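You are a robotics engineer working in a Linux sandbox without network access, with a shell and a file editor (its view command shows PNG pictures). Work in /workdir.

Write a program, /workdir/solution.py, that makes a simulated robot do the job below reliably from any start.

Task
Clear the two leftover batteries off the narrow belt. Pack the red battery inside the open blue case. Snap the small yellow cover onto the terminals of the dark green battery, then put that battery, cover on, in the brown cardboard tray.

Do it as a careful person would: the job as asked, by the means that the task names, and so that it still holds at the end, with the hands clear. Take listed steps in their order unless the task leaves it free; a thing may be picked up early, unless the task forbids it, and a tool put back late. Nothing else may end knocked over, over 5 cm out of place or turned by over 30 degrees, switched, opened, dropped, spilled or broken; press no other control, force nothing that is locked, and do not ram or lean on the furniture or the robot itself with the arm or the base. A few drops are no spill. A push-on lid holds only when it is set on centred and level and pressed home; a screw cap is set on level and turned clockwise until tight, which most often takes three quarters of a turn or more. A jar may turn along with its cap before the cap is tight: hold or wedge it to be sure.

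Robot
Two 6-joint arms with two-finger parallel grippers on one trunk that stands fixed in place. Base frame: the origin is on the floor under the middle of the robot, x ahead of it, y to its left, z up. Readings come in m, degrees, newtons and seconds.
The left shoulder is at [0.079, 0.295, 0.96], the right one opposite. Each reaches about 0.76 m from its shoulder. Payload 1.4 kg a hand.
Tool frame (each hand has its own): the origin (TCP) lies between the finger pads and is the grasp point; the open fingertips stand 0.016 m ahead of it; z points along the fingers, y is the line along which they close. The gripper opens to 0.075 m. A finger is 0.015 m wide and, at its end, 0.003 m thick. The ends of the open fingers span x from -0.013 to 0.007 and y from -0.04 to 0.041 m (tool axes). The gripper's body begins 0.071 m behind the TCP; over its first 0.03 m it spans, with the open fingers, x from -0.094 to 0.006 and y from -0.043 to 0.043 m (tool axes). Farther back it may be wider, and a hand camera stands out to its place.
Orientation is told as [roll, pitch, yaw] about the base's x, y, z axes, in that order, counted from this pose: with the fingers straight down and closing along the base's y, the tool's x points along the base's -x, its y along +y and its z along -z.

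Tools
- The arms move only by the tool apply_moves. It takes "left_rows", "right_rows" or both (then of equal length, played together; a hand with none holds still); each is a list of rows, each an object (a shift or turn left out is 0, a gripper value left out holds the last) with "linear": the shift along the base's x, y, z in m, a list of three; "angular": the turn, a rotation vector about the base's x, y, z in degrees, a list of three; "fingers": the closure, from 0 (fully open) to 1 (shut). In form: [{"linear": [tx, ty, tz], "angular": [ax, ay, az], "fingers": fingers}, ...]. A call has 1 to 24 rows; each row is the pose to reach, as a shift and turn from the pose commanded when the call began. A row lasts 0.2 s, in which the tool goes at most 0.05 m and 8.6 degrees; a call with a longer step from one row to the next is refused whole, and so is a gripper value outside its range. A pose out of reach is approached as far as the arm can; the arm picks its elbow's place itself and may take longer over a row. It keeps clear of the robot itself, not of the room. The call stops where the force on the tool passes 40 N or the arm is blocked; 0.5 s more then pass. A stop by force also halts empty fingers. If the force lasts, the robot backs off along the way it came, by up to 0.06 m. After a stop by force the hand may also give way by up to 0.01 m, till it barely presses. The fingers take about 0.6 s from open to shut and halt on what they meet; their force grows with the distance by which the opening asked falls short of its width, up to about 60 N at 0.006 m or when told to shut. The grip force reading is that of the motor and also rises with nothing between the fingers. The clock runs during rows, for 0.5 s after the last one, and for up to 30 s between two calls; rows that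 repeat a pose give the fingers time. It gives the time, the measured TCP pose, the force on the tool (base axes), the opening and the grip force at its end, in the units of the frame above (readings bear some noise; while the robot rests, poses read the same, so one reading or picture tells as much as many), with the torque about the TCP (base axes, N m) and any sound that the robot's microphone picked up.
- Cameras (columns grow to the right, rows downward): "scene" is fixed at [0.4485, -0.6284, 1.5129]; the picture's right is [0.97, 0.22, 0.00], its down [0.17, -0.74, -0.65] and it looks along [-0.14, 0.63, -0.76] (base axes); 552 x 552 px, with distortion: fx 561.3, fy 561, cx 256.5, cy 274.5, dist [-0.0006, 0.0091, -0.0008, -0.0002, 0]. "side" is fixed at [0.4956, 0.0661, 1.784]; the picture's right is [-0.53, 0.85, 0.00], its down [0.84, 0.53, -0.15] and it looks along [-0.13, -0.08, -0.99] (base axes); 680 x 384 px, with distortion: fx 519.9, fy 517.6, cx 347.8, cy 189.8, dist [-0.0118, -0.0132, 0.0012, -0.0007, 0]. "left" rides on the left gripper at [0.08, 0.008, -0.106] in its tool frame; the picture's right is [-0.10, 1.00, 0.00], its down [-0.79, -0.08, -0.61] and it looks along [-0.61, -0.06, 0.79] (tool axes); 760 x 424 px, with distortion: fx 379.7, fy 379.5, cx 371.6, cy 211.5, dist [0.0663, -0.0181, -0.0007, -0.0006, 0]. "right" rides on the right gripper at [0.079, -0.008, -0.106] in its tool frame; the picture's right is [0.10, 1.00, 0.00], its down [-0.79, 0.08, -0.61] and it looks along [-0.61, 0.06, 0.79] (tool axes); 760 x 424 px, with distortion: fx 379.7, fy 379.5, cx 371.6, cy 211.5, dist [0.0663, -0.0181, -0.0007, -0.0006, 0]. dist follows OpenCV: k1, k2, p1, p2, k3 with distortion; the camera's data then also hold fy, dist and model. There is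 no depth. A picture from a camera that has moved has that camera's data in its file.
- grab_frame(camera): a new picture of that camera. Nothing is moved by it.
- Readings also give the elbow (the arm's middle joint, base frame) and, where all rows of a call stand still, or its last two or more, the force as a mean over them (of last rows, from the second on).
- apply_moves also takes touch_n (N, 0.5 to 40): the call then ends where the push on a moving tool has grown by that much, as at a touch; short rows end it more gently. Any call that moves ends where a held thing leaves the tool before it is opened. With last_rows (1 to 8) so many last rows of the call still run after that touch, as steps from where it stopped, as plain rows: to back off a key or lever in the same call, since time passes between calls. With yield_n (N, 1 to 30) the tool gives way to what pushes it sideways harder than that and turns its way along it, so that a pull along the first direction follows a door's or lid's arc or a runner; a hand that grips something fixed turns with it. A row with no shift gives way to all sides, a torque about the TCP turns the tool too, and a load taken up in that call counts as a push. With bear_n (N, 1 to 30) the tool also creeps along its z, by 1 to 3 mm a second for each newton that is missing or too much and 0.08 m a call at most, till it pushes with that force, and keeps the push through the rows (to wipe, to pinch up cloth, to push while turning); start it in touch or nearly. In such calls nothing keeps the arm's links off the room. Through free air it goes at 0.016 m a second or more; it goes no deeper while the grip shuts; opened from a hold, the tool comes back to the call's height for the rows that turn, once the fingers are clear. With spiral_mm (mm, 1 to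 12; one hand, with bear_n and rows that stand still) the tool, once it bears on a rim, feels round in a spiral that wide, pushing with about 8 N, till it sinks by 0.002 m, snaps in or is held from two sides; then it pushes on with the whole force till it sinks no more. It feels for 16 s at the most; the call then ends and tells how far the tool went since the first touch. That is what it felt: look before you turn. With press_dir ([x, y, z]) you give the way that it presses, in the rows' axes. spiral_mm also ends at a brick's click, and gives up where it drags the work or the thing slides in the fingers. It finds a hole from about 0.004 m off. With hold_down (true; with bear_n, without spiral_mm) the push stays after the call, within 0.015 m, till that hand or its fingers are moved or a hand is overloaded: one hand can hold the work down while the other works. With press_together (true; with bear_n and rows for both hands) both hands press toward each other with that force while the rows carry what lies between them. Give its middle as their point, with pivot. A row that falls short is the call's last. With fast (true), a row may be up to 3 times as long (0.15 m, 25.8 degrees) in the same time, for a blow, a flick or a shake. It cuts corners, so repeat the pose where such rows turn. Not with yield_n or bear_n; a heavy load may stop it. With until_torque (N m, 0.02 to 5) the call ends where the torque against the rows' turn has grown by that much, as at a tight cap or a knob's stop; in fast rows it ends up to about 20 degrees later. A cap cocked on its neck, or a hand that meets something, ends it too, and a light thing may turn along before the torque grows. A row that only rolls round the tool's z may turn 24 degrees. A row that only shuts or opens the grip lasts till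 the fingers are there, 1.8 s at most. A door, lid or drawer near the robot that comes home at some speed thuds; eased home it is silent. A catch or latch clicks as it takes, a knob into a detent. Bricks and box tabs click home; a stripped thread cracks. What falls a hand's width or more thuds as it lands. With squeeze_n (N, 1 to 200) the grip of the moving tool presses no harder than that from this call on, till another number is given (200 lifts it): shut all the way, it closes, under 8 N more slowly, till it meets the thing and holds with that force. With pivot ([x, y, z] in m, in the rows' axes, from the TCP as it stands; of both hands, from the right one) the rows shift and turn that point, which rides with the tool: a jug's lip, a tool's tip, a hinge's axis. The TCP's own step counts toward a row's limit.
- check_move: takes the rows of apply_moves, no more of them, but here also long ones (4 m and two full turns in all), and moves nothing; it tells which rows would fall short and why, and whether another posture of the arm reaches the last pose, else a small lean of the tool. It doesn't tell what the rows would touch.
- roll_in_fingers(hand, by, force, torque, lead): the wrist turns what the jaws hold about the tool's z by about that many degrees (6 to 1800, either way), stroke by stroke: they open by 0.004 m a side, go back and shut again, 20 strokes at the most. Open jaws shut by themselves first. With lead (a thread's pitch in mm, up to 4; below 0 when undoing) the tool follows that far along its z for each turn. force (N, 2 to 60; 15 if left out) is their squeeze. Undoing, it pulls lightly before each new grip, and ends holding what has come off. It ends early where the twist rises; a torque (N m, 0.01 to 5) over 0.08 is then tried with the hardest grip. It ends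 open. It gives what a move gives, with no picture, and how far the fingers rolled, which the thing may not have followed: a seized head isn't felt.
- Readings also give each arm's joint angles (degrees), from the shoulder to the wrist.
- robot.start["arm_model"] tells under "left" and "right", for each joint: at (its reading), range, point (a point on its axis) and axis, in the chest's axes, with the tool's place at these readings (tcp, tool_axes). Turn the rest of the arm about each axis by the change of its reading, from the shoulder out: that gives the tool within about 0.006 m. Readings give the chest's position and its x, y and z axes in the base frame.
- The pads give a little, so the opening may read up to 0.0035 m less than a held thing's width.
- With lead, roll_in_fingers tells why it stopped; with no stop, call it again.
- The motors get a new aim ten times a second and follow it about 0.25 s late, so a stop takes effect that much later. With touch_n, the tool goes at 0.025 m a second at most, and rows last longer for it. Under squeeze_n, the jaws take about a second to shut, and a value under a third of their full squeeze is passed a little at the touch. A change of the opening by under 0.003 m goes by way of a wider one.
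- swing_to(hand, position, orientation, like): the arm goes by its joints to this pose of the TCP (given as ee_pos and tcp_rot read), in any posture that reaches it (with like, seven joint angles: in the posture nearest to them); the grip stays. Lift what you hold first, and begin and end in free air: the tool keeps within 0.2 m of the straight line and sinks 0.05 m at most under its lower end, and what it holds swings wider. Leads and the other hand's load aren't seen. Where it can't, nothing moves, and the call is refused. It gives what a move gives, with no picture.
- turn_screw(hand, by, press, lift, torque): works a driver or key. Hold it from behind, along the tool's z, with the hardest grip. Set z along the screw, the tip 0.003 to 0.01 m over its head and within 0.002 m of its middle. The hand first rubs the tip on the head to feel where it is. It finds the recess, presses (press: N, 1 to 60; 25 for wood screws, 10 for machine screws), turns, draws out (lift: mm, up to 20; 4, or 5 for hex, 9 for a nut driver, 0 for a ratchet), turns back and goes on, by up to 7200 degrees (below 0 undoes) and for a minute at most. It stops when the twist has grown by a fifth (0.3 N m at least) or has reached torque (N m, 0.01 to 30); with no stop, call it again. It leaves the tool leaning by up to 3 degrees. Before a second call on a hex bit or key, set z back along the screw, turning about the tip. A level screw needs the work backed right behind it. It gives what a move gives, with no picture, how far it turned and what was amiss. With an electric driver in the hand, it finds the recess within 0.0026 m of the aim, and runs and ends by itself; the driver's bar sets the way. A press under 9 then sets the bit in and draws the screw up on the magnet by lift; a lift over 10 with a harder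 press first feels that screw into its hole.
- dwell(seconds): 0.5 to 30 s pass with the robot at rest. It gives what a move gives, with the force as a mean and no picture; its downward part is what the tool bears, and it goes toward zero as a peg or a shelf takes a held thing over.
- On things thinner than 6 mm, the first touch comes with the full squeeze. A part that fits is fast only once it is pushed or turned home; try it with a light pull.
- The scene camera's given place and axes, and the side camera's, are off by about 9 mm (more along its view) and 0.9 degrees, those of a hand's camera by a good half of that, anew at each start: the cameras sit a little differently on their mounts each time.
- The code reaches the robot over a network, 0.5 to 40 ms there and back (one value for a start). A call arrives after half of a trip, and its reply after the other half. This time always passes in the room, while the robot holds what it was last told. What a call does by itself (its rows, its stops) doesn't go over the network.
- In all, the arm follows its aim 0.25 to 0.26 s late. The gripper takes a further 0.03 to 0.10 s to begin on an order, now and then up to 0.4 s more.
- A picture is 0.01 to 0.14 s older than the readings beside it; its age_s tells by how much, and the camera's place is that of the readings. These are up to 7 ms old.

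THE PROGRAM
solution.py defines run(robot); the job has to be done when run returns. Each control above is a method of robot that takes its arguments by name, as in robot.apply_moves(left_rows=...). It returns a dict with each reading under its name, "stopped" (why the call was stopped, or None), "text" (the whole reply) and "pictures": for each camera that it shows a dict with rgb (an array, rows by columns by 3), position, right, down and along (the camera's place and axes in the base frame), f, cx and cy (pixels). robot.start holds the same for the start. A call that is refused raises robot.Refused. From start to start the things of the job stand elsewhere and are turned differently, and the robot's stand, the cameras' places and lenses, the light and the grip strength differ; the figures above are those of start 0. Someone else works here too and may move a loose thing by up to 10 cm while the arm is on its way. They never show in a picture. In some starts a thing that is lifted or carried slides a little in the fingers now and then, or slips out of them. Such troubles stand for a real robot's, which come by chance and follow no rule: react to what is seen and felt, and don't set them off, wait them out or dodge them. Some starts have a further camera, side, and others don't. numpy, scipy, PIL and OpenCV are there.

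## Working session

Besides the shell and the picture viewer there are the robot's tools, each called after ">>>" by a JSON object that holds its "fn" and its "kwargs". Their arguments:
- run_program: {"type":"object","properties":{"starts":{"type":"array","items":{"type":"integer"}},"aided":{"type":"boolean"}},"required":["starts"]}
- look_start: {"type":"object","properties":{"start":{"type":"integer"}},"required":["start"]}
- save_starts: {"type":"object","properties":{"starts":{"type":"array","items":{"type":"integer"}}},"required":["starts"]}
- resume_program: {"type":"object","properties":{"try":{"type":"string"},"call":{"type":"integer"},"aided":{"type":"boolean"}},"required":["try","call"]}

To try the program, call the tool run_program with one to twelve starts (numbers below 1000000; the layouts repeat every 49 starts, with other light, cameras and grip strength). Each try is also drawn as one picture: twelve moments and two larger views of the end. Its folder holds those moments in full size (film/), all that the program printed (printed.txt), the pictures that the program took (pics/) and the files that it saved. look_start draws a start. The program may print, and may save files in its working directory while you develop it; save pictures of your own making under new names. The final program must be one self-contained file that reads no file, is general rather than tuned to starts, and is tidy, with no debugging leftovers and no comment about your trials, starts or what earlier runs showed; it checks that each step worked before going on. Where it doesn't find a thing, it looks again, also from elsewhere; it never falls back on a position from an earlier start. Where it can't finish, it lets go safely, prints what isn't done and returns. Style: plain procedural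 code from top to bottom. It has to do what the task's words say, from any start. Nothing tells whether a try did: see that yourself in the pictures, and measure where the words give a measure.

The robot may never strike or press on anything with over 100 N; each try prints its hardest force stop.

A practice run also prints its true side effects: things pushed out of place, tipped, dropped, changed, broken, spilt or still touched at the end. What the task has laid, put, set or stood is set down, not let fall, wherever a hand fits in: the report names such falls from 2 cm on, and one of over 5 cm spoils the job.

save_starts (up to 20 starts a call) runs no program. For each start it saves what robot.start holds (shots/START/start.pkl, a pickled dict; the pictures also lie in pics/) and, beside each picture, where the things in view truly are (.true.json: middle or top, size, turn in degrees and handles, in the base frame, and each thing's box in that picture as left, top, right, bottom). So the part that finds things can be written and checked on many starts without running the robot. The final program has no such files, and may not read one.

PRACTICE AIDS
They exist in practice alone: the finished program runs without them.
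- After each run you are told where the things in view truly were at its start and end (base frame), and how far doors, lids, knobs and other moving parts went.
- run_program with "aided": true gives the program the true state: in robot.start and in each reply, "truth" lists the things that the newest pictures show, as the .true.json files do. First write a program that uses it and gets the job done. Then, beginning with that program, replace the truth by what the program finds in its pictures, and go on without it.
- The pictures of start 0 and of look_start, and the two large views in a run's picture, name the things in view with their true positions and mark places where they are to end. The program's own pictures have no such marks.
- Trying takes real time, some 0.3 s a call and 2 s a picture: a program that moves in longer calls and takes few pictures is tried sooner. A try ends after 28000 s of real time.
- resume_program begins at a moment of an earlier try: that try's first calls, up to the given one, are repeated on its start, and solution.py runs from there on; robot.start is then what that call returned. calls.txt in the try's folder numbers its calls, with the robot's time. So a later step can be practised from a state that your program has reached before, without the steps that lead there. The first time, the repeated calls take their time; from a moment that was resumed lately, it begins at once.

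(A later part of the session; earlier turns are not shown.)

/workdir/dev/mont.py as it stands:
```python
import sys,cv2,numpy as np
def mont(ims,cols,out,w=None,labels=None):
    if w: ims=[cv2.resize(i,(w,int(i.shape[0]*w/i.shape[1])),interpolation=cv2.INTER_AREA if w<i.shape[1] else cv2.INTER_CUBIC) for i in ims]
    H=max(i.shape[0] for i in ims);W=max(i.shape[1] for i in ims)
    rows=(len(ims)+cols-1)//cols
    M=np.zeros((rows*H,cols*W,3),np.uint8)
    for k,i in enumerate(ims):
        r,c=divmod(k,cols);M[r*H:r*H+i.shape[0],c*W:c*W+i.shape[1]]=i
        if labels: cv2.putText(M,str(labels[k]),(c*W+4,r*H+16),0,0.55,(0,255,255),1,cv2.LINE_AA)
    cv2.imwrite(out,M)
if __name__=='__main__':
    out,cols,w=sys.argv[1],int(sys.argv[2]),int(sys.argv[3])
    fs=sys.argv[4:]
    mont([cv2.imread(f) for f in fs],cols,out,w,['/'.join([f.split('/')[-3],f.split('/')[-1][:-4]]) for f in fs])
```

>>> {"fn": "run_program", "kwargs": {"starts": [203114,179346,823169,973353,465003,498849,228485,305702,568732,118427,160932,724461]}}

```text
start 203114: the program ran to its end; ended at 169 s after 127 calls; force stops 0; side effects: none; picture: runs/053_start203114/film.png
truly, at the start (base frame, m): block battery middle [0.539, 0.164, 0.744], turned -38.0 degrees; blue battery case top [0.527, 0.281, 0.738], turned -37.0 degrees; used battery middle [0.454, 0.118, 0.759], turned 103.0 degrees; shipping tray top [0.509, -0.203, 0.74], turned 69.0 degrees; terminal cover middle [0.47, -0.05, 0.741], turned -90.0 degrees; battery case middle [0.527, 0.281, 0.748], turned -37.0 degrees; shipping tray middle [0.509, -0.203, 0.771], turned 69.0 degrees
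truly, at the end (base frame, m): block battery middle [0.526, 0.28, 0.748], turned 52.0 degrees; blue battery case top [0.527, 0.281, 0.738], turned -37.0 degrees; used battery middle [0.512, -0.201, 0.764], turned -28.0 degrees; shipping tray top [0.509, -0.203, 0.74], turned 69.0 degrees; terminal cover middle [0.512, -0.201, 0.791], turned 152.0 degrees; battery case middle [0.527, 0.281, 0.748], turned -37.0 degrees; shipping tray middle [0.509, -0.203, 0.771], turned 69.0 degrees
truly, parts that move: infeed mode selector turns from -35 (shut) to 35 (open) degrees: -35 at the start, -35 to -35 on the way, -35 at the end; infeed start button slides from 0 (shut) to 3 (open) mm: -0 at the start, -0 to -0 on the way, -0 at the end; infeed emergency stop slides from 0 (shut) to 6 (open) mm: 0 at the start, 0 to 0 on the way, 0 at the end; infeed main switch turns from 0 (shut) to 90 (open) degrees: 90 at the start, 90 to 90 on the way, 90 at the end

start 179346: the program ran to its end; ended at 220 s after 164 calls; force stops 0; side effects: none; picture: runs/053_start179346/film.png
truly, at the start (base frame, m): block battery middle [0.544, 0.048, 0.744], turned -88.0 degrees; blue battery case top [0.552, 0.323, 0.738], turned 116.0 degrees; used battery middle [0.524, 0.107, 0.759], turned 172.0 degrees; shipping tray top [0.501, -0.309, 0.74], turned 114.0 degrees; terminal cover middle [0.47, -0.1, 0.741], turned -90.0 degrees; shipping tray middle [0.501, -0.309, 0.771], turned 114.0 degrees; tape measure middle [0.624, 0.1, 0.768], turned -90.0 degrees; battery case middle [0.552, 0.323, 0.748], turned 116.0 degrees
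truly, at the end (base frame, m): block battery middle [0.555, 0.323, 0.748], turned 24.0 degrees; blue battery case top [0.552, 0.323, 0.738], turned 116.0 degrees; used battery middle [0.5, -0.309, 0.764], turned 115.0 degrees; shipping tray top [0.501, -0.309, 0.74], turned 114.0 degrees; terminal cover middle [0.5, -0.309, 0.791], turned -65.0 degrees; shipping tray middle [0.501, -0.309, 0.771], turned 114.0 degrees; battery case middle [0.552, 0.323, 0.748], turned 116.0 degrees
truly, parts that move: infeed start button slides from 0 (shut) to 3 (open) mm: -0 at the start, -0 to -0 on the way, -0 at the end; infeed mode selector turns from -35 (shut) to 35 (open) degrees: -35 at the start, -35 to -35 on the way, -35 at the end; infeed emergency stop slides from 0 (shut) to 6 (open) mm: 0 at the start, 0 to 0 on the way, 0 at the end

start 823169: the program ran to its end; ended at 175 s after 138 calls; force stops 0; side effects: none; picture: runs/053_start823169/film.png
truly, at the start (base frame, m): block battery middle [0.518, 0.058, 0.744], turned 135.0 degrees; blue battery case top [0.494, 0.304, 0.738], turned 167.0 degrees; used battery middle [0.387, 0.096, 0.759], turned 158.0 degrees; shipping tray top [0.453, -0.33, 0.74], turned 62.0 degrees; terminal cover middle [0.42, -0.05, 0.741], turned -90.0 degrees; battery case middle [0.494, 0.304, 0.748], turned 167.0 degrees; shipping tray middle [0.453, -0.33, 0.771], turned 62.0 degrees
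truly, at the end (base frame, m): block battery middle [0.491, 0.306, 0.748], turned -101.0 degrees; blue battery case top [0.494, 0.304, 0.738], turned 167.0 degrees; used battery middle [0.454, -0.331, 0.764], turned 59.0 degrees; shipping tray top [0.453, -0.33, 0.74], turned 62.0 degrees; terminal cover middle [0.454, -0.331, 0.791], turned -122.0 degrees; shipping tray middle [0.453, -0.33, 0.771], turned 62.0 degrees; battery case middle [0.494, 0.304, 0.748], turned 167.0 degrees
truly, parts that move: infeed start button slides from 0 (shut) to 3 (open) mm: -0 at the start, -0 to -0 on the way, -0 at the end; infeed mode selector turns from -35 (shut) to 35 (open) degrees: -35 at the start, -35 to -35 on the way, -35 at the end; infeed emergency stop slides from 0 (shut) to 6 (open) mm: 0 at the start, 0 to 0 on the way, 0 at the end

start 973353: the program ran to its end; ended at 215 s after 162 calls; force stops 0; side effects: none; picture: runs/053_start973353/film.png
truly, at the start (base frame, m): block battery middle [0.613, 0.078, 0.744], turned 87.0 degrees; blue battery case top [0.555, 0.287, 0.738], turned -63.0 degrees; used battery middle [0.523, 0.04, 0.759], turned -138.0 degrees; shipping tray top [0.556, -0.244, 0.74], turned 168.0 degrees; terminal cover middle [0.52, -0.05, 0.741], turned -90.0 degrees; shipping tray middle [0.556, -0.244, 0.771], turned 168.0 degrees; battery case middle [0.555, 0.287, 0.748], turned -63.0 degrees
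truly, at the end (base frame, m): block battery middle [0.563, 0.273, 0.748], turned 112.0 degrees; blue battery case top [0.555, 0.287, 0.738], turned -63.0 degrees; used battery middle [0.524, -0.24, 0.764], turned 168.0 degrees; shipping tray top [0.556, -0.244, 0.74], turned 168.0 degrees; terminal cover middle [0.524, -0.24, 0.791], turned 169.0 degrees; battery case middle [0.555, 0.287, 0.748], turned -63.0 degrees; shipping tray middle [0.556, -0.244, 0.771], turned 168.0 degrees
truly, parts that move: infeed start button slides from 0 (shut) to 3 (open) mm: -0 at the start, -0 to -0 on the way, -0 at the end; infeed mode selector turns from -35 (shut) to 35 (open) degrees: -35 at the start, -35 to -35 on the way, -35 at the end; infeed emergency stop slides from 0 (shut) to 6 (open) mm: 0 at the start, 0 to 0 on the way, 0 at the end; infeed main switch turns from 0 (shut) to 90 (open) degrees: 90 at the start, 90 to 90 on the way, 90 at the end

start 465003: the program ran to its end; ended at 157 s after 122 calls; force stops 0; side effects: none; picture: runs/053_start465003/film.png
truly, at the start (base frame, m): block battery middle [0.423, -0.031, 0.744], turned 131.0 degrees; blue battery case top [0.43, 0.134, 0.738], turned 73.0 degrees; used battery middle [0.5, -0.05, 0.759], turned -30.0 degrees; shipping tray top [0.459, -0.312, 0.74], turned -103.0 degrees; terminal cover middle [0.42, -0.15, 0.741], turned -90.0 degrees; shipping tray middle [0.459, -0.312, 0.771], turned -103.0 degrees; battery case middle [0.43, 0.134, 0.748], turned 73.0 degrees; tape measure middle [0.65, 0.088, 0.768], turned -90.0 degrees
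truly, at the end (base frame, m): block battery middle [0.43, 0.136, 0.748], turned 158.0 degrees; blue battery case top [0.43, 0.134, 0.738], turned 73.0 degrees; used battery middle [0.459, -0.313, 0.764], turned 79.0 degrees; shipping tray top [0.459, -0.312, 0.74], turned -103.0 degrees; terminal cover middle [0.459, -0.313, 0.791], turned -101.0 degrees; shipping tray middle [0.459, -0.312, 0.771], turned -103.0 degrees; battery case middle [0.43, 0.134, 0.748], turned 73.0 degrees
truly, parts that move: infeed start button slides from 0 (shut) to 3 (open) mm: -0 at the start, -0 to -0 on the way, -0 at the end; infeed mode selector turns from -35 (shut) to 35 (open) degrees: -35 at the start, -35 to -35 on the way, -35 at the end; infeed emergency stop slides from 0 (shut) to 6 (open) mm: 0 at the start, 0 to 0 on the way, 0 at the end; infeed main switch turns from 0 (shut) to 90 (open) degrees: 90 at the start, 90 to 90 on the way, 90 at the end

start 498849: the program ran to its end; ended at 206 s after 157 calls; force stops 0; side effects: none; picture: runs/053_start498849/film.png
truly, at the start (base frame, m): block battery middle [0.541, 0.229, 0.744], turned 150.0 degrees; blue battery case top [0.533, 0.338, 0.738], turned 143.0 degrees; used battery middle [0.536, -0.042, 0.759], turned 123.0 degrees; shipping tray top [0.514, -0.326, 0.74], turned 64.0 degrees; terminal cover middle [0.47, -0.05, 0.741], turned -90.0 degrees; shipping tray middle [0.514, -0.326, 0.771], turned 64.0 degrees; battery case middle [0.533, 0.338, 0.748], turned 143.0 degrees
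truly, at the end (base frame, m): block battery middle [0.531, 0.339, 0.748], turned -134.0 degrees; blue battery case top [0.533, 0.338, 0.738], turned 143.0 degrees; used battery middle [0.515, -0.326, 0.764], turned 68.0 degrees; shipping tray top [0.514, -0.326, 0.74], turned 64.0 degrees; terminal cover middle [0.515, -0.326, 0.791], turned -112.0 degrees; shipping tray middle [0.514, -0.326, 0.771], turned 64.0 degrees; battery case middle [0.533, 0.338, 0.748], turned 143.0 degrees
truly, parts that move: infeed mode selector turns from -35 (shut) to 35 (open) degrees: -35 at the start, -35 to -35 on the way, -35 at the end; infeed start button slides from 0 (shut) to 3 (open) mm: -0 at the start, -0 to -0 on the way, -0 at the end; infeed emergency stop slides from 0 (shut) to 6 (open) mm: 0 at the start, 0 to 0 on the way, 0 at the end

start 228485: the program ran to its end; ended at 173 s after 127 calls; force stops 0; side effects: none; picture: runs/053_start228485/film.png
truly, at the start (base frame, m): block battery middle [0.483, 0.108, 0.744], turned 94.0 degrees; blue battery case top [0.503, 0.231, 0.738], turned 73.0 degrees; used battery middle [0.532, -0.007, 0.759], turned -30.0 degrees; shipping tray top [0.508, -0.272, 0.74], turned 107.0 degrees; terminal cover middle [0.47, -0.1, 0.741], turned -90.0 degrees; shipping tray middle [0.508, -0.272, 0.771], turned 107.0 degrees; battery case middle [0.503, 0.231, 0.748], turned 73.0 degrees
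truly, at the end (base frame, m): block battery middle [0.504, 0.233, 0.748], turned 165.0 degrees; blue battery case top [0.503, 0.231, 0.738], turned 73.0 degrees; used battery middle [0.511, -0.272, 0.764], turned 22.0 degrees; shipping tray top [0.508, -0.272, 0.74], turned 107.0 degrees; terminal cover middle [0.511, -0.272, 0.791], turned 21.0 degrees; shipping tray middle [0.508, -0.272, 0.771], turned 107.0 degrees; battery case middle [0.503, 0.231, 0.748], turned 73.0 degrees
truly, parts that move: infeed mode selector turns from -35 (shut) to 35 (open) degrees: -35 at the start, -35 to -35 on the way, -35 at the end; infeed start button slides from 0 (shut) to 3 (open) mm: -0 at the start, -0 to -0 on the way, -0 at the end; infeed emergency stop slides from 0 (shut) to 6 (open) mm: 0 at the start, 0 to 0 on the way, 0 at the end

start 305702: the program ran to its end; ended at 165 s after 129 calls; force stops 0; side effects: none; picture: runs/053_start305702/film.png
truly, at the start (base frame, m): block battery middle [0.524, -0.002, 0.744], turned -39.0 degrees; blue battery case top [0.489, 0.295, 0.738], turned -28.0 degrees; used battery middle [0.52, -0.089, 0.759], turned 60.0 degrees; shipping tray top [0.518, -0.328, 0.74], turned -175.0 degrees; terminal cover middle [0.47, -0.1, 0.741], turned -90.0 degrees; battery case middle [0.489, 0.295, 0.748], turned -28.0 degrees; shipping tray middle [0.518, -0.328, 0.771], turned -175.0 degrees
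truly, at the end (base frame, m): block battery middle [0.475, 0.302, 0.748], turned 69.0 degrees; blue battery case top [0.489, 0.295, 0.739], turned -28.0 degrees; used battery middle [0.516, -0.329, 0.764], turned 9.0 degrees; shipping tray top [0.518, -0.328, 0.74], turned -175.0 degrees; terminal cover middle [0.516, -0.329, 0.791], turned -171.0 degrees; battery case middle [0.489, 0.295, 0.749], turned -28.0 degrees; shipping tray middle [0.518, -0.328, 0.771], turned -175.0 degrees
truly, parts that move: infeed start button slides from 0 (shut) to 3 (open) mm: -0 at the start, -0 to -0 on the way, -0 at the end; infeed mode selector turns from -35 (shut) to 35 (open) degrees: -35 at the start, -35 to -35 on the way, -35 at the end; infeed emergency stop slides from 0 (shut) to 6 (open) mm: 0 at the start, 0 to 0 on the way, 0 at the end

start 568732: the program ran to its end; ended at 221 s after 171 calls; force stops 0; side effects: none; picture: runs/053_start568732/film.png
truly, at the start (base frame, m): block battery middle [0.435, 0.055, 0.744], turned 68.0 degrees; blue battery case top [0.492, 0.283, 0.738], turned -19.0 degrees; used battery middle [0.432, 0.111, 0.759], turned -35.0 degrees; shipping tray top [0.454, -0.298, 0.74], turned -162.0 degrees; terminal cover middle [0.42, -0.1, 0.741], turned -90.0 degrees; battery case middle [0.492, 0.283, 0.748], turned -19.0 degrees; shipping tray middle [0.454, -0.298, 0.771], turned -162.0 degrees; tape measure middle [0.65, 0.21, 0.768], turned -90.0 degrees
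truly, at the end (base frame, m): block battery middle [0.489, 0.284, 0.748], turned -107.0 degrees; blue battery case top [0.492, 0.283, 0.738], turned -18.0 degrees; used battery middle [0.451, -0.299, 0.764], turned 17.0 degrees; shipping tray top [0.454, -0.298, 0.74], turned -162.0 degrees; terminal cover middle [0.451, -0.299, 0.791], turned 17.0 degrees; shipping tray middle [0.454, -0.298, 0.771], turned -162.0 degrees; battery case middle [0.492, 0.283, 0.748], turned -18.0 degrees; tape measure middle [0.65, 0.21, 0.768], turned -90.0 degrees
truly, parts that move: infeed start button slides from 0 (shut) to 3 (open) mm: -0 at the start, -0 to -0 on the way, -0 at the end; infeed mode selector turns from -35 (shut) to 35 (open) degrees: -35 at the start, -35 to -35 on the way, -35 at the end; infeed emergency stop slides from 0 (shut) to 6 (open) mm: 0 at the start, 0 to 0 on the way, 0 at the end; infeed main switch turns from 0 (shut) to 90 (open) degrees: 90 at the start, 90 to 90 on the way, 90 at the end

start 118427: the program ran to its end; ended at 167 s after 123 calls; force stops 0; side effects: none; picture: runs/053_start118427/film.png
truly, at the start (base frame, m): block battery middle [0.616, 0.137, 0.744], turned 79.0 degrees; blue battery case top [0.511, 0.299, 0.738], turned 95.0 degrees; used battery middle [0.483, -0.08, 0.759], turned 92.0 degrees; shipping tray top [0.545, -0.269, 0.74], turned 108.0 degrees; terminal cover middle [0.52, -0.1, 0.741], turned -90.0 degrees; shipping tray middle [0.545, -0.269, 0.771], turned 108.0 degrees; battery case middle [0.511, 0.299, 0.748], turned 95.0 degrees
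truly, at the end (base frame, m): block battery middle [0.51, 0.315, 0.748], turned -179.0 degrees; blue battery case top [0.511, 0.299, 0.738], turned 95.0 degrees; used battery middle [0.544, -0.27, 0.764], turned 26.0 degrees; shipping tray top [0.545, -0.269, 0.74], turned 108.0 degrees; terminal cover middle [0.544, -0.27, 0.791], turned -155.0 degrees; battery case middle [0.511, 0.299, 0.748], turned 95.0 degrees; shipping tray middle [0.545, -0.269, 0.771], turned 108.0 degrees
truly, parts that move: infeed mode selector turns from -35 (shut) to 35 (open) degrees: -35 at the start, -35 to -35 on the way, -35 at the end; infeed start button slides from 0 (shut) to 3 (open) mm: -0 at the start, -0 to -0 on the way, -0 at the end; infeed emergency stop slides from 0 (shut) to 6 (open) mm: 0 at the start, 0 to 0 on the way, 0 at the end; infeed main switch turns from 0 (shut) to 90 (open) degrees: 90 at the start, 90 to 90 on the way, 90 at the end

start 160932: the program ran to its end; ended at 162 s after 127 calls; force stops 0; side effects: none; picture: runs/053_start160932/film.png
truly, at the start (base frame, m): block battery middle [0.45, -0.006, 0.744], turned -138.0 degrees; blue battery case top [0.426, 0.221, 0.739], turned -130.0 degrees; used battery middle [0.519, -0.028, 0.759], turned -134.0 degrees; shipping tray top [0.449, -0.417, 0.74], turned -84.0 degrees; terminal cover middle [0.42, -0.15, 0.741], turned -90.0 degrees; battery case middle [0.426, 0.221, 0.749], turned -130.0 degrees; shipping tray middle [0.449, -0.417, 0.771], turned -84.0 degrees
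truly, at the end (base frame, m): block battery middle [0.425, 0.222, 0.748], turned 144.0 degrees; blue battery case top [0.426, 0.221, 0.739], turned -130.0 degrees; used battery middle [0.448, -0.418, 0.764], turned -166.0 degrees; shipping tray top [0.449, -0.417, 0.74], turned -84.0 degrees; terminal cover middle [0.448, -0.418, 0.791], turned -166.0 degrees; shipping tray middle [0.449, -0.417, 0.771], turned -84.0 degrees; battery case middle [0.426, 0.221, 0.749], turned -130.0 degrees
truly, parts that move: infeed start button slides from 0 (shut) to 3 (open) mm: -0 at the start, -0 to -0 on the way, -0 at the end; infeed mode selector turns from -35 (shut) to 35 (open) degrees: -35 at the start, -35 to -35 on the way, -35 at the end; infeed emergency stop slides from 0 (shut) to 6 (open) mm: 0 at the start, 0 to 0 on the way, 0 at the end; infeed main switch turns from 0 (shut) to 90 (open) degrees: 90 at the start, 90 to 90 on the way, 90 at the end

start 724461: the program ran to its end; ended at 201 s after 143 calls; force stops 0; side effects: none; picture: runs/053_start724461/film.png
truly, at the start (base frame, m): block battery middle [0.532, -0.016, 0.744], turned -165.0 degrees; blue battery case top [0.484, 0.103, 0.738], turned -175.0 degrees; used battery middle [0.443, -0.022, 0.759], turned 70.0 degrees; shipping tray top [0.534, -0.38, 0.739], turned -88.0 degrees; terminal cover middle [0.47, -0.15, 0.741], turned -90.0 degrees; shipping tray middle [0.534, -0.38, 0.77], turned -88.0 degrees
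truly, at the end (base frame, m): block battery middle [0.499, 0.104, 0.748], turned -80.0 degrees; blue battery case top [0.484, 0.103, 0.738], turned -175.0 degrees; used battery middle [0.533, -0.377, 0.763], turned -90.0 degrees; shipping tray top [0.534, -0.38, 0.739], turned -88.0 degrees; terminal cover middle [0.533, -0.377, 0.791], turned 88.0 degrees; shipping tray middle [0.534, -0.38, 0.77], turned -88.0 degrees; battery case middle [0.484, 0.103, 0.748], turned -175.0 degrees
truly, parts that move: infeed start button slides from 0 (shut) to 3 (open) mm: -0 at the start, -0 to -0 on the way, -0 at the end; infeed mode selector turns from -35 (shut) to 35 (open) degrees: -35 at the start, -35 to -35 on the way, -35 at the end; infeed emergency stop slides from 0 (shut) to 6 (open) mm: 0 at the start, 0 to 0 on the way, 0 at the end; infeed main switch turns from 0 (shut) to 90 (open) degrees: 90 at the start, 90 to 90 on the way, 90 at the end
Setback: the red battery is not where it was
```

>>> {"fn": "run_program", "kwargs": {"starts": [459864,46869,485585,57952,364199,359352,323309,397320,923514,217590,704045,235499]}}

```text
start 459864: the program ran to its end; ended at 327 s after 259 calls; force stops 0; side effects: none; picture: runs/054_start459864/film.png
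truly, at the start (base frame, m): block battery middle [0.52, 0.158, 0.744], turned -2.0 degrees; blue battery case top [0.512, 0.285, 0.738], turned 18.0 degrees; used battery middle [0.538, -0.042, 0.759], turned -163.0 degrees; shipping tray top [0.503, -0.412, 0.74], turned -84.0 degrees; terminal cover middle [0.47, -0.15, 0.741], turned -90.0 degrees; battery case middle [0.512, 0.285, 0.748], turned 18.0 degrees; shipping tray middle [0.503, -0.412, 0.771], turned -84.0 degrees
truly, at the end (base frame, m): block battery middle [0.51, 0.286, 0.748], turned -69.0 degrees; blue battery case top [0.512, 0.285, 0.738], turned 18.0 degrees; used battery middle [0.504, -0.412, 0.764], turned -165.0 degrees; shipping tray top [0.503, -0.412, 0.74], turned -84.0 degrees; terminal cover middle [0.504, -0.412, 0.791], turned -163.0 degrees; shipping tray middle [0.503, -0.412, 0.771], turned -84.0 degrees; battery case middle [0.512, 0.285, 0.748], turned 18.0 degrees
truly, parts that move: infeed mode selector turns from -35 (shut) to 35 (open) degrees: -35 at the start, -35 to -35 on the way, -35 at the end; infeed start button slides from 0 (shut) to 3 (open) mm: -0 at the start, -0 to -0 on the way, -0 at the end; infeed emergency stop slides from 0 (shut) to 6 (open) mm: 0 at the start, 0 to 0 on the way, 0 at the end; infeed main switch turns from 0 (shut) to 90 (open) degrees: 90 at the start, 90 to 90 on the way, 90 at the end
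Setback: the cover does not snap on

start 46869: the program ran to its end; ended at 180 s after 129 calls; force stops 0; side effects: none; picture: runs/054_start46869/film.png
truly, at the start (base frame, m): block battery middle [0.571, 0.167, 0.744], turned -56.0 degrees; blue battery case top [0.552, 0.349, 0.738], turned 171.0 degrees; used battery middle [0.502, -0.092, 0.759], turned -80.0 degrees; shipping tray top [0.543, -0.297, 0.74], turned -80.0 degrees; terminal cover middle [0.52, -0.05, 0.741], turned -90.0 degrees; battery case middle [0.552, 0.349, 0.748], turned 171.0 degrees; shipping tray middle [0.543, -0.297, 0.771], turned -80.0 degrees
truly, at the end (base frame, m): block battery middle [0.554, 0.349, 0.748], turned 82.0 degrees; blue battery case top [0.554, 0.349, 0.738], turned 171.0 degrees; used battery middle [0.543, -0.297, 0.764], turned -179.0 degrees; shipping tray top [0.543, -0.297, 0.74], turned -80.0 degrees; terminal cover middle [0.543, -0.297, 0.791], turned -179.0 degrees; shipping tray middle [0.543, -0.297, 0.771], turned -80.0 degrees; battery case middle [0.554, 0.349, 0.748], turned 171.0 degrees
truly, parts that move: infeed mode selector turns from -35 (shut) to 35 (open) degrees: -35 at the start, -35 to -35 on the way, -35 at the end; infeed start button slides from 0 (shut) to 3 (open) mm: -0 at the start, -0 to -0 on the way, -0 at the end; infeed emergency stop slides from 0 (shut) to 6 (open) mm: 0 at the start, 0 to 0 on the way, 0 at the end; infeed main switch turns from 0 (shut) to 90 (open) degrees: 90 at the start, 90 to 90 on the way, 90 at the end

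start 485585: the program ran to its end; ended at 172 s after 126 calls; force stops 0; side effects: none; picture: runs/054_start485585/film.png
truly, at the start (base frame, m): block battery middle [0.519, -0.026, 0.744], turned -77.0 degrees; blue battery case top [0.47, 0.278, 0.739], turned -47.0 degrees; used battery middle [0.465, 0.065, 0.759], turned 83.0 degrees; shipping tray top [0.506, -0.425, 0.739], turned -85.0 degrees; terminal cover middle [0.47, -0.15, 0.741], turned -90.0 degrees; battery case middle [0.47, 0.278, 0.749], turned -47.0 degrees; shipping tray middle [0.506, -0.425, 0.77], turned -85.0 degrees
truly, at the end (base frame, m): block battery middle [0.471, 0.276, 0.748], turned 39.0 degrees; blue battery case top [0.47, 0.278, 0.739], turned -47.0 degrees; used battery middle [0.509, -0.428, 0.764], turned 4.0 degrees; shipping tray top [0.506, -0.425, 0.739], turned -85.0 degrees; terminal cover middle [0.509, -0.428, 0.791], turned -175.0 degrees; battery case middle [0.47, 0.278, 0.749], turned -47.0 degrees; shipping tray middle [0.506, -0.425, 0.77], turned -85.0 degrees
truly, parts that move: infeed start button slides from 0 (shut) to 3 (open) mm: -0 at the start, -0 to -0 on the way, -0 at the end; infeed mode selector turns from -35 (shut) to 35 (open) degrees: -35 at the start, -35 to -35 on the way, -35 at the end; infeed emergency stop slides from 0 (shut) to 6 (open) mm: 0 at the start, 0 to 0 on the way, 0 at the end

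start 57952: the program ran to its end; ended at 166 s after 121 calls; force stops 0; side effects: none; picture: runs/054_start57952/film.png
truly, at the start (base frame, m): block battery middle [0.431, 0.112, 0.744], turned 4.0 degrees; blue battery case top [0.488, 0.378, 0.739], turned -157.0 degrees; used battery middle [0.513, -0.035, 0.759], turned -173.0 degrees; shipping tray top [0.498, -0.341, 0.74], turned -178.0 degrees; terminal cover middle [0.47, -0.05, 0.741], turned -90.0 degrees; battery case middle [0.488, 0.378, 0.749], turned -157.0 degrees; shipping tray middle [0.498, -0.341, 0.771], turned -178.0 degrees
truly, at the end (base frame, m): block battery middle [0.485, 0.377, 0.748], turned -69.0 degrees; blue battery case top [0.488, 0.378, 0.738], turned -157.0 degrees; used battery middle [0.498, -0.341, 0.764], turned 102.0 degrees; shipping tray top [0.498, -0.341, 0.74], turned -178.0 degrees; terminal cover middle [0.498, -0.341, 0.791], turned 102.0 degrees; shipping tray middle [0.498, -0.341, 0.771], turned -178.0 degrees; battery case middle [0.488, 0.378, 0.748], turned -157.0 degrees
truly, parts that move: infeed mode selector turns from -35 (shut) to 35 (open) degrees: -35 at the start, -35 to -35 on the way, -35 at the end; infeed start button slides from 0 (shut) to 3 (open) mm: -0 at the start, -0 to -0 on the way, -0 at the end; infeed emergency stop slides from 0 (shut) to 6 (open) mm: 0 at the start, 0 to 0 on the way, 0 at the end; infeed main switch turns from 0 (shut) to 90 (open) degrees: 90 at the start, 90 to 90 on the way, 90 at the end

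start 364199: the program ran to its end; ended at 170 s after 121 calls; force stops 0; side effects: none; picture: runs/054_start364199/film.png
truly, at the start (base frame, m): block battery middle [0.52, 0.006, 0.744], turned -146.0 degrees; blue battery case top [0.518, 0.28, 0.738], turned -134.0 degrees; used battery middle [0.436, 0.107, 0.759], turned 174.0 degrees; shipping tray top [0.503, -0.231, 0.74], turned 0.0 degrees; terminal cover middle [0.47, -0.1, 0.741], turned -90.0 degrees; shipping tray middle [0.503, -0.231, 0.771], turned 0.0 degrees; battery case middle [0.518, 0.28, 0.748], turned -134.0 degrees
truly, at the end (base frame, m): block battery middle [0.521, 0.279, 0.748], turned 140.0 degrees; blue battery case top [0.518, 0.28, 0.738], turned -134.0 degrees; used battery middle [0.506, -0.229, 0.764], turned -97.0 degrees; shipping tray top [0.503, -0.231, 0.74], turned 0.0 degrees; terminal cover middle [0.506, -0.229, 0.791], turned 84.0 degrees; shipping tray middle [0.503, -0.231, 0.771], turned 0.0 degrees; battery case middle [0.518, 0.28, 0.748], turned -134.0 degrees
truly, parts that move: infeed start button slides from 0 (shut) to 3 (open) mm: -0 at the start, -0 to -0 on the way, -0 at the end; infeed mode selector turns from -35 (shut) to 35 (open) degrees: -35 at the start, -35 to -35 on the way, -35 at the end; infeed emergency stop slides from 0 (shut) to 6 (open) mm: 0 at the start, 0 to 0 on the way, 0 at the end; infeed main switch turns from 0 (shut) to 90 (open) degrees: 90 at the start, 90 to 90 on the way, 90 at the end

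start 359352: the program ran to its end; ended at 251 s after 185 calls; force stops 0; side effects: none; picture: runs/054_start359352/film.png
truly, at the start (base frame, m): block battery middle [0.594, 0.113, 0.744], turned -120.0 degrees; blue battery case top [0.546, 0.237, 0.738], turned 67.0 degrees; used battery middle [0.527, 0.024, 0.759], turned -43.0 degrees; shipping tray top [0.544, -0.272, 0.74], turned -89.0 degrees; terminal cover middle [0.52, -0.1, 0.741], turned -90.0 degrees; battery case middle [0.546, 0.237, 0.748], turned 67.0 degrees; shipping tray middle [0.544, -0.272, 0.771], turned -89.0 degrees
truly, at the end (base frame, m): block battery middle [0.538, 0.23, 0.748], turned -108.0 degrees; blue battery case top [0.545, 0.237, 0.738], turned 66.0 degrees; used battery middle [0.542, -0.272, 0.764], turned 4.0 degrees; shipping tray top [0.544, -0.272, 0.74], turned -89.0 degrees; terminal cover middle [0.542, -0.272, 0.791], turned -176.0 degrees; shipping tray middle [0.544, -0.272, 0.771], turned -89.0 degrees; battery case middle [0.545, 0.237, 0.748], turned 66.0 degrees
truly, parts that move: infeed mode selector turns from -35 (shut) to 35 (open) degrees: -35 at the start, -35 to -35 on the way, -35 at the end; infeed start button slides from 0 (shut) to 3 (open) mm: -0 at the start, -0 to -0 on the way, -0 at the end; infeed emergency stop slides from 0 (shut) to 6 (open) mm: 0 at the start, 0 to 0 on the way, 0 at the end; infeed main switch turns from 0 (shut) to 90 (open) degrees: 90 at the start, 90 to 90 on the way, 90 at the end
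Setback: the red battery is not where it was

start 323309: the program ran to its end; ended at 239 s after 172 calls; force stops 0; side effects: none; picture: runs/054_start323309/film.png
truly, at the start (base frame, m): block battery middle [0.53, 0.015, 0.744], turned 35.0 degrees; blue battery case top [0.591, 0.18, 0.738], turned -13.0 degrees; used battery middle [0.579, -0.042, 0.759], turned 36.0 degrees; shipping tray top [0.543, -0.29, 0.74], turned -101.0 degrees; terminal cover middle [0.52, -0.15, 0.741], turned -90.0 degrees; shipping tray middle [0.543, -0.29, 0.771], turned -101.0 degrees
truly, at the end (base frame, m): block battery middle [0.611, 0.177, 0.748], turned 75.0 degrees; blue battery case top [0.591, 0.18, 0.738], turned -13.0 degrees; used battery middle [0.543, -0.291, 0.764], turned 83.0 degrees; shipping tray top [0.543, -0.29, 0.74], turned -101.0 degrees; terminal cover middle [0.543, -0.291, 0.791], turned 82.0 degrees; shipping tray middle [0.543, -0.29, 0.771], turned -101.0 degrees; battery case middle [0.591, 0.18, 0.748], turned -13.0 degrees
truly, parts that move: infeed mode selector turns from -35 (shut) to 35 (open) degrees: -35 at the start, -35 to -35 on the way, -35 at the end; infeed start button slides from 0 (shut) to 3 (open) mm: -0 at the start, -0 to -0 on the way, -0 at the end; infeed emergency stop slides from 0 (shut) to 6 (open) mm: 0 at the start, 0 to 0 on the way, 0 at the end; infeed main switch turns from 0 (shut) to 90 (open) degrees: 90 at the start, 90 to 90 on the way, 90 at the end

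start 397320: the program ran to its end; ended at 183 s after 138 calls; force stops 0; side effects: none; picture: runs/054_start397320/film.png
truly, at the start (base frame, m): block battery middle [0.593, 0.119, 0.744], turned -137.0 degrees; blue battery case top [0.524, 0.277, 0.739], turned 149.0 degrees; used battery middle [0.485, -0.018, 0.759], turned 65.0 degrees; shipping tray top [0.57, -0.361, 0.74], turned 106.0 degrees; terminal cover middle [0.52, -0.15, 0.741], turned -90.0 degrees; battery case middle [0.524, 0.277, 0.749], turned 149.0 degrees; shipping tray middle [0.57, -0.361, 0.771], turned 106.0 degrees
truly, at the end (base frame, m): block battery middle [0.51, 0.282, 0.748], turned -36.0 degrees; blue battery case top [0.524, 0.277, 0.739], turned 149.0 degrees; used battery middle [0.559, -0.333, 0.764], turned 23.0 degrees; shipping tray top [0.57, -0.361, 0.739], turned 106.0 degrees; terminal cover middle [0.559, -0.333, 0.791], turned -155.0 degrees; battery case middle [0.524, 0.277, 0.749], turned 149.0 degrees; shipping tray middle [0.57, -0.361, 0.77], turned 106.0 degrees
truly, parts that move: infeed mode selector turns from -35 (shut) to 35 (open) degrees: -35 at the start, -35 to -35 on the way, -35 at the end; infeed start button slides from 0 (shut) to 3 (open) mm: -0 at the start, -0 to -0 on the way, -0 at the end; infeed emergency stop slides from 0 (shut) to 6 (open) mm: 0 at the start, 0 to 0 on the way, 0 at the end; infeed main switch turns from 0 (shut) to 90 (open) degrees: 90 at the start, 90 to 90 on the way, 90 at the end

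start 923514: the program ran to its end; ended at 211 s after 156 calls; force stops 0; side effects: none; picture: runs/054_start923514/film.png
truly, at the start (base frame, m): block battery middle [0.534, 0.175, 0.744], turned 97.0 degrees; blue battery case top [0.53, 0.314, 0.738], turned -115.0 degrees; used battery middle [0.577, -0.105, 0.759], turned -4.0 degrees; shipping tray top [0.542, -0.249, 0.74], turned -2.0 degrees; terminal cover middle [0.52, -0.1, 0.741], turned -90.0 degrees; shipping tray middle [0.542, -0.249, 0.771], turned -2.0 degrees; battery case middle [0.53, 0.314, 0.748], turned -115.0 degrees
truly, at the end (base frame, m): block battery middle [0.523, 0.302, 0.748], turned 156.0 degrees; blue battery case top [0.53, 0.314, 0.738], turned -115.0 degrees; used battery middle [0.542, -0.249, 0.764], turned -4.0 degrees; shipping tray top [0.542, -0.249, 0.74], turned -2.0 degrees; terminal cover middle [0.542, -0.249, 0.791], turned 176.0 degrees; battery case middle [0.53, 0.314, 0.748], turned -115.0 degrees; shipping tray middle [0.542, -0.249, 0.771], turned -2.0 degrees
truly, parts that move: infeed mode selector turns from -35 (shut) to 35 (open) degrees: -35 at the start, -35 to -35 on the way, -35 at the end; infeed start button slides from 0 (shut) to 3 (open) mm: -0 at the start, -0 to -0 on the way, -0 at the end; infeed emergency stop slides from 0 (shut) to 6 (open) mm: 0 at the start, 0 to 0 on the way, 0 at the end; infeed main switch turns from 0 (shut) to 90 (open) degrees: 90 at the start, 90 to 90 on the way, 90 at the end
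Setback: the red battery is not where it was

start 217590: the program ran to its end; ended at 204 s after 158 calls; force stops 0; side effects: none; picture: runs/054_start217590/film.png
truly, at the start (base frame, m): block battery middle [0.505, 0.16, 0.744], turned 8.0 degrees; blue battery case top [0.595, 0.246, 0.738], turned 9.0 degrees; used battery middle [0.525, -0.029, 0.759], turned -78.0 degrees; shipping tray top [0.575, -0.304, 0.739], turned 179.0 degrees; terminal cover middle [0.52, -0.15, 0.741], turned -90.0 degrees
truly, at the end (base frame, m): block battery middle [0.577, 0.245, 0.748], turned -77.0 degrees; blue battery case top [0.595, 0.246, 0.738], turned 9.0 degrees; used battery middle [0.547, -0.305, 0.763], turned 177.0 degrees; shipping tray top [0.575, -0.304, 0.739], turned 179.0 degrees; terminal cover middle [0.547, -0.305, 0.791], turned 177.0 degrees; shipping tray middle [0.575, -0.304, 0.77], turned 179.0 degrees; battery case middle [0.595, 0.246, 0.748], turned 9.0 degrees
truly, parts that move: infeed mode selector turns from -35 (shut) to 35 (open) degrees: -35 at the start, -35 to -35 on the way, -35 at the end; infeed start button slides from 0 (shut) to 3 (open) mm: -0 at the start, -0 to -0 on the way, -0 at the end; infeed emergency stop slides from 0 (shut) to 6 (open) mm: 0 at the start, 0 to 0 on the way, 0 at the end; infeed main switch turns from 0 (shut) to 90 (open) degrees: 90 at the start, 90 to 90 on the way, 90 at the end

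start 704045: the program ran to its end; ended at 212 s after 163 calls; force stops 0; side effects: none; picture: runs/054_start704045/film.png
truly, at the start (base frame, m): block battery middle [0.552, 0.094, 0.744], turned 80.0 degrees; blue battery case top [0.529, 0.286, 0.739], turned 141.0 degrees; used battery middle [0.587, 0.026, 0.759], turned 169.0 degrees; shipping tray top [0.556, -0.324, 0.74], turned -59.0 degrees; terminal cover middle [0.52, -0.1, 0.741], turned -90.0 degrees; battery case middle [0.529, 0.286, 0.749], turned 141.0 degrees
truly, at the end (base frame, m): block battery middle [0.526, 0.287, 0.748], turned -132.0 degrees; blue battery case top [0.529, 0.286, 0.739], turned 141.0 degrees; used battery middle [0.539, -0.297, 0.764], turned -148.0 degrees; shipping tray top [0.556, -0.324, 0.74], turned -59.0 degrees; terminal cover middle [0.539, -0.297, 0.791], turned -148.0 degrees; battery case middle [0.529, 0.286, 0.749], turned 141.0 degrees; shipping tray middle [0.556, -0.324, 0.771], turned -59.0 degrees
truly, parts that move: infeed mode selector turns from -35 (shut) to 35 (open) degrees: -35 at the start, -35 to -35 on the way, -35 at the end; infeed start button slides from 0 (shut) to 3 (open) mm: -0 at the start, -0 to -0 on the way, -0 at the end; infeed emergency stop slides from 0 (shut) to 6 (open) mm: 0 at the start, 0 to 0 on the way, 0 at the end

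start 235499: the program ran to its end; ended at 323 s after 233 calls; force stops 0; side effects: none; picture: runs/054_start235499/film.png
truly, at the start (base frame, m): block battery middle [0.523, 0.174, 0.744], turned -133.0 degrees; blue battery case top [0.51, 0.321, 0.738], turned 57.0 degrees; used battery middle [0.578, 0.089, 0.759], turned -91.0 degrees; shipping tray top [0.497, -0.229, 0.74], turned -105.0 degrees; terminal cover middle [0.47, -0.05, 0.741], turned -90.0 degrees; shipping tray middle [0.497, -0.229, 0.771], turned -105.0 degrees; battery case middle [0.51, 0.321, 0.748], turned 57.0 degrees
truly, at the end (base frame, m): block battery middle [0.511, 0.321, 0.748], turned 155.0 degrees; blue battery case top [0.51, 0.321, 0.738], turned 57.0 degrees; used battery middle [0.494, -0.231, 0.764], turned 167.0 degrees; shipping tray top [0.497, -0.229, 0.74], turned -105.0 degrees; terminal cover middle [0.494, -0.231, 0.791], turned -11.0 degrees; battery case middle [0.51, 0.321, 0.748], turned 57.0 degrees; shipping tray middle [0.497, -0.229, 0.771], turned -105.0 degrees
truly, parts that move: infeed mode selector turns from -35 (shut) to 35 (open) degrees: -35 at the start, -35 to -35 on the way, -35 at the end; infeed start button slides from 0 (shut) to 3 (open) mm: -0 at the start, -0 to -0 on the way, -0 at the end; infeed emergency stop slides from 0 (shut) to 6 (open) mm: 0 at the start, 0 to 0 on the way, 0 at the end; infeed main switch turns from 0 (shut) to 90 (open) degrees: 90 at the start, 90 to 90 on the way, 90 at the end
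Setback: the red battery is not where it was
Setback: the green battery has moved
Setback: something is in the way of the green battery
```

View /workdir/runs/053_start724461/film.png

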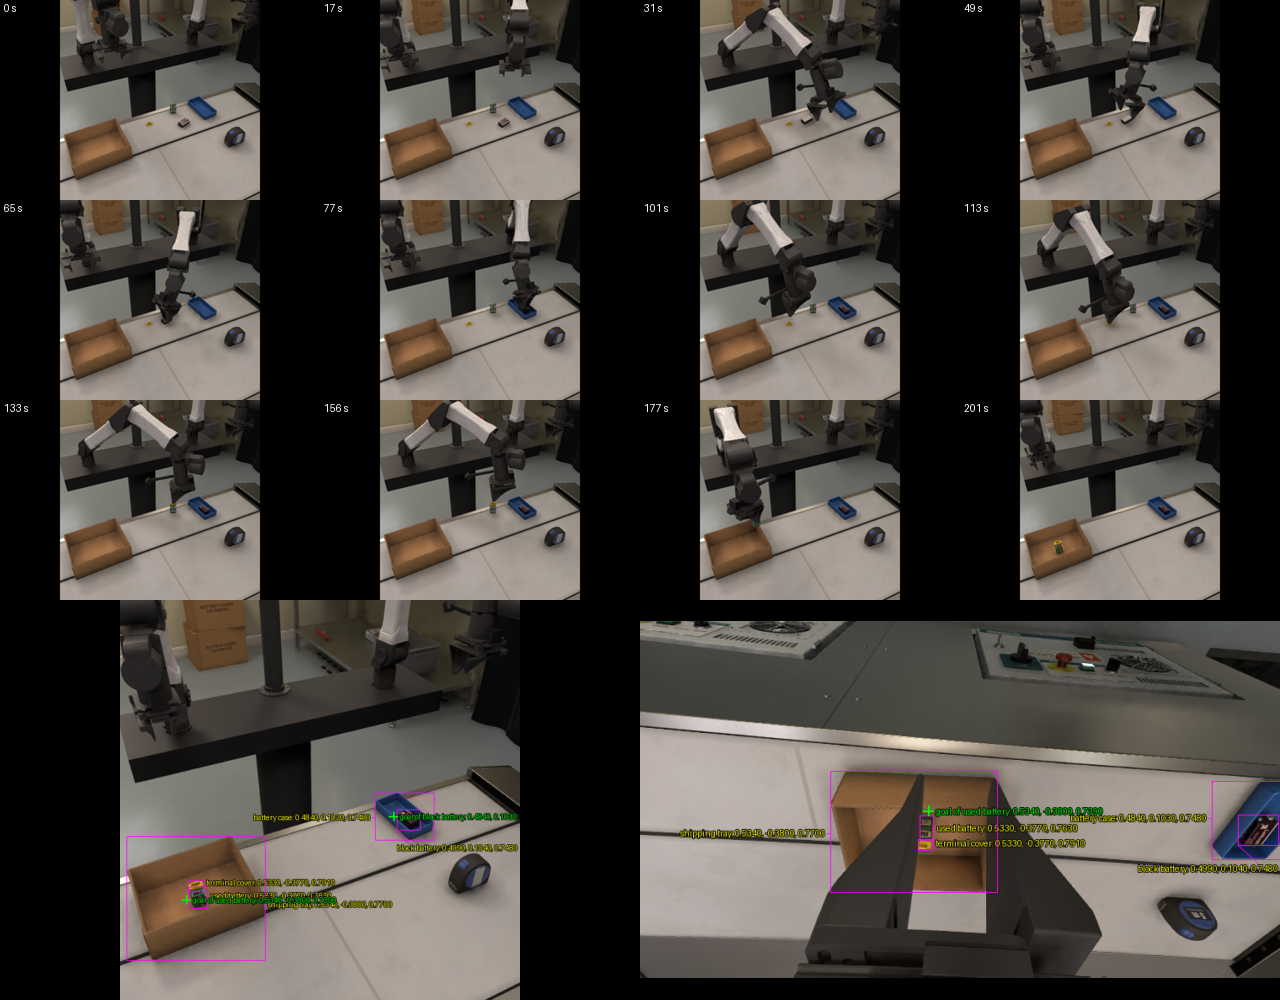

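```bash
cd /workdir; cat dev/pp.py; ls runs/054_start235499/pics | grep png | tr '\n' ' '; echo; ls runs/054_start459864/pics | grep png | tr '\n' ' '; echo; grep -n "dwell\|swing" runs/054_start235499/calls.txt runs/054_start459864/calls.txt; grep grab runs/054_start235499/calls.txt | awk '{printf "%s@%s ", $1,$2}'; echo;  grep grab runs/054_start459864/calls.txt | awk '{printf "%s@%s ", $1,$2}'
```

```text
import glob,cv2,sys
from mont import mont
d='/workdir/runs/'+sys.argv[1];a,b=int(sys.argv[2]),int(sys.argv[3]);w=int(sys.argv[4])
fs=sorted(glob.glob(d+'/pics/*.png'),key=lambda f:int(f.split('/')[-1].split('_')[0]))
fs=[f for f in fs if not f.split('/')[-1].startswith('000_')]
G=[l.split() for l in open(d+'/calls.txt') if 'grab' in l]
print(len(fs),len(G))
sel=[(f,g) for f,g in zip(fs,G) if a<=int(g[0])<=b]
print([(g[0],f.split('/')[-1]) for f,g in sel])
mont([cv2.resize(cv2.imread(f),(w,w*424//760),interpolation=cv2.INTER_AREA) for f,g in sel],1520//w,'/workdir/dev/m.png',None,['#%s %ss'%(g[0],g[1]) for f,g in sel])
000_left.png 000_right.png 000_scene.png 000_side.png 004_right.png 006_right.png 010_left.png 013_left.png 015_left.png 018_left.png 024_left.png 026_left.png 029_left.png 033_left.png 040_left.png 045_left.png 048_left.png 052_left.png 064_left.png 067_left.png 073_left.png 077_left.png 082_left.png 085_left.png 091_left.png 105_left.png 107_left.png 113_left.png 118_left.png 130_left.png 133_left.png 138_left.png 143_left.png 158_left.png 162_right.png 164_right.png 170_right.png 176_right.png 179_right.png 183_right.png 188_right.png 190_right.png 196_right.png 204_right.png 207_right.png 211_right.png 218_right.png 222_right.png 224_right.png 228_left.png 231_left.png 234_right.png 241_right.png 245_right.png 249_right.png 252_right.png 254_right.png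 266_right.png 
000_left.png 000_right.png 000_scene.png 000_side.png 004_right.png 006_right.png 010_left.png 013_left.png 015_left.png 020_left.png 023_left.png 028_left.png 031_left.png 035_left.png 049_left.png 053_right.png 058_right.png 063_right.png 075_right.png 078_right.png 080_right.png 086_right.png 091_right.png 110_right.png 112_right.png 117_right.png 120_right.png 137_right.png 140_right.png 145_right.png 151_right.png 171_right.png 173_right.png 178_right.png 192_right.png 195_right.png 198_right.png 202_left.png 204_left.png 208_right.png 212_right.png 216_right.png 231_right.png 233_right.png 236_right.png 243_right.png 262_right.png 264_right.png 267_right.png 272_right.png 276_right.png 279_right.png 283_right.png 295_right.png 
runs/054_start235499/calls.txt:15:15 27.3 s dwell
runs/054_start235499/calls.txt:145:145 198.1 s dwell
runs/054_start235499/calls.txt:171:171 233.2 s dwell
runs/054_start459864/calls.txt:140:140 175.0 s dwell
3@6.5 5@9.4 8@14.7 10@18.1 12@20.3 14@25.9 19@33.4 21@36.7 23@40.4 27@45.0 33@50.0 37@54.5 39@59.3 43@63.5 53@74.2 55@82.8 60@88.5 64@91.9 68@96.5 70@100.5 75@105.9 87@118.7 89@122.7 94@129.3 98@133.1 109@145.2 111@150.4 116@155.0 120@158.4 134@174.2 137@185.2 139@189.4 144@196.3 149@205.0 152@208.4 156@211.8 160@216.5 162@222.2 167@228.8 175@237.0 177@243.3 181@247.5 188@256.1 191@260.3 193@263.5 197@270.2 199@273.1 202@282.9 208@290.4 212@293.9 216@298.4 218@303.9 220@307.1 232@319.7 
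3@5.6 5@8.5 8@13.8 10@16.6 12@21.2 16@26.0 19@28.4 23@32.8 25@37.6 29@41.7 40@53.5 43@62.7 47@68.4 51@72.1 61@83.3 63@88.2 65@91.6 70@97.3 74@100.8 90@118.7 92@121.3 96@125.8 99@128.5 114@146.0 116@148.3 121@153.6 126@158.1 144@178.4 146@182.6 150@187.2 163@201.0 166@205.4 168@208.7 172@215.6 174@218.4 177@227.9 181@234.6 184@236.9 198@251.0 200@254.4 203@257.4 209@263.0 227@283.7 229@287.6 232@291.1 236@295.1 240@299.8 243@307.3 246@311.3 258@324.0 
```

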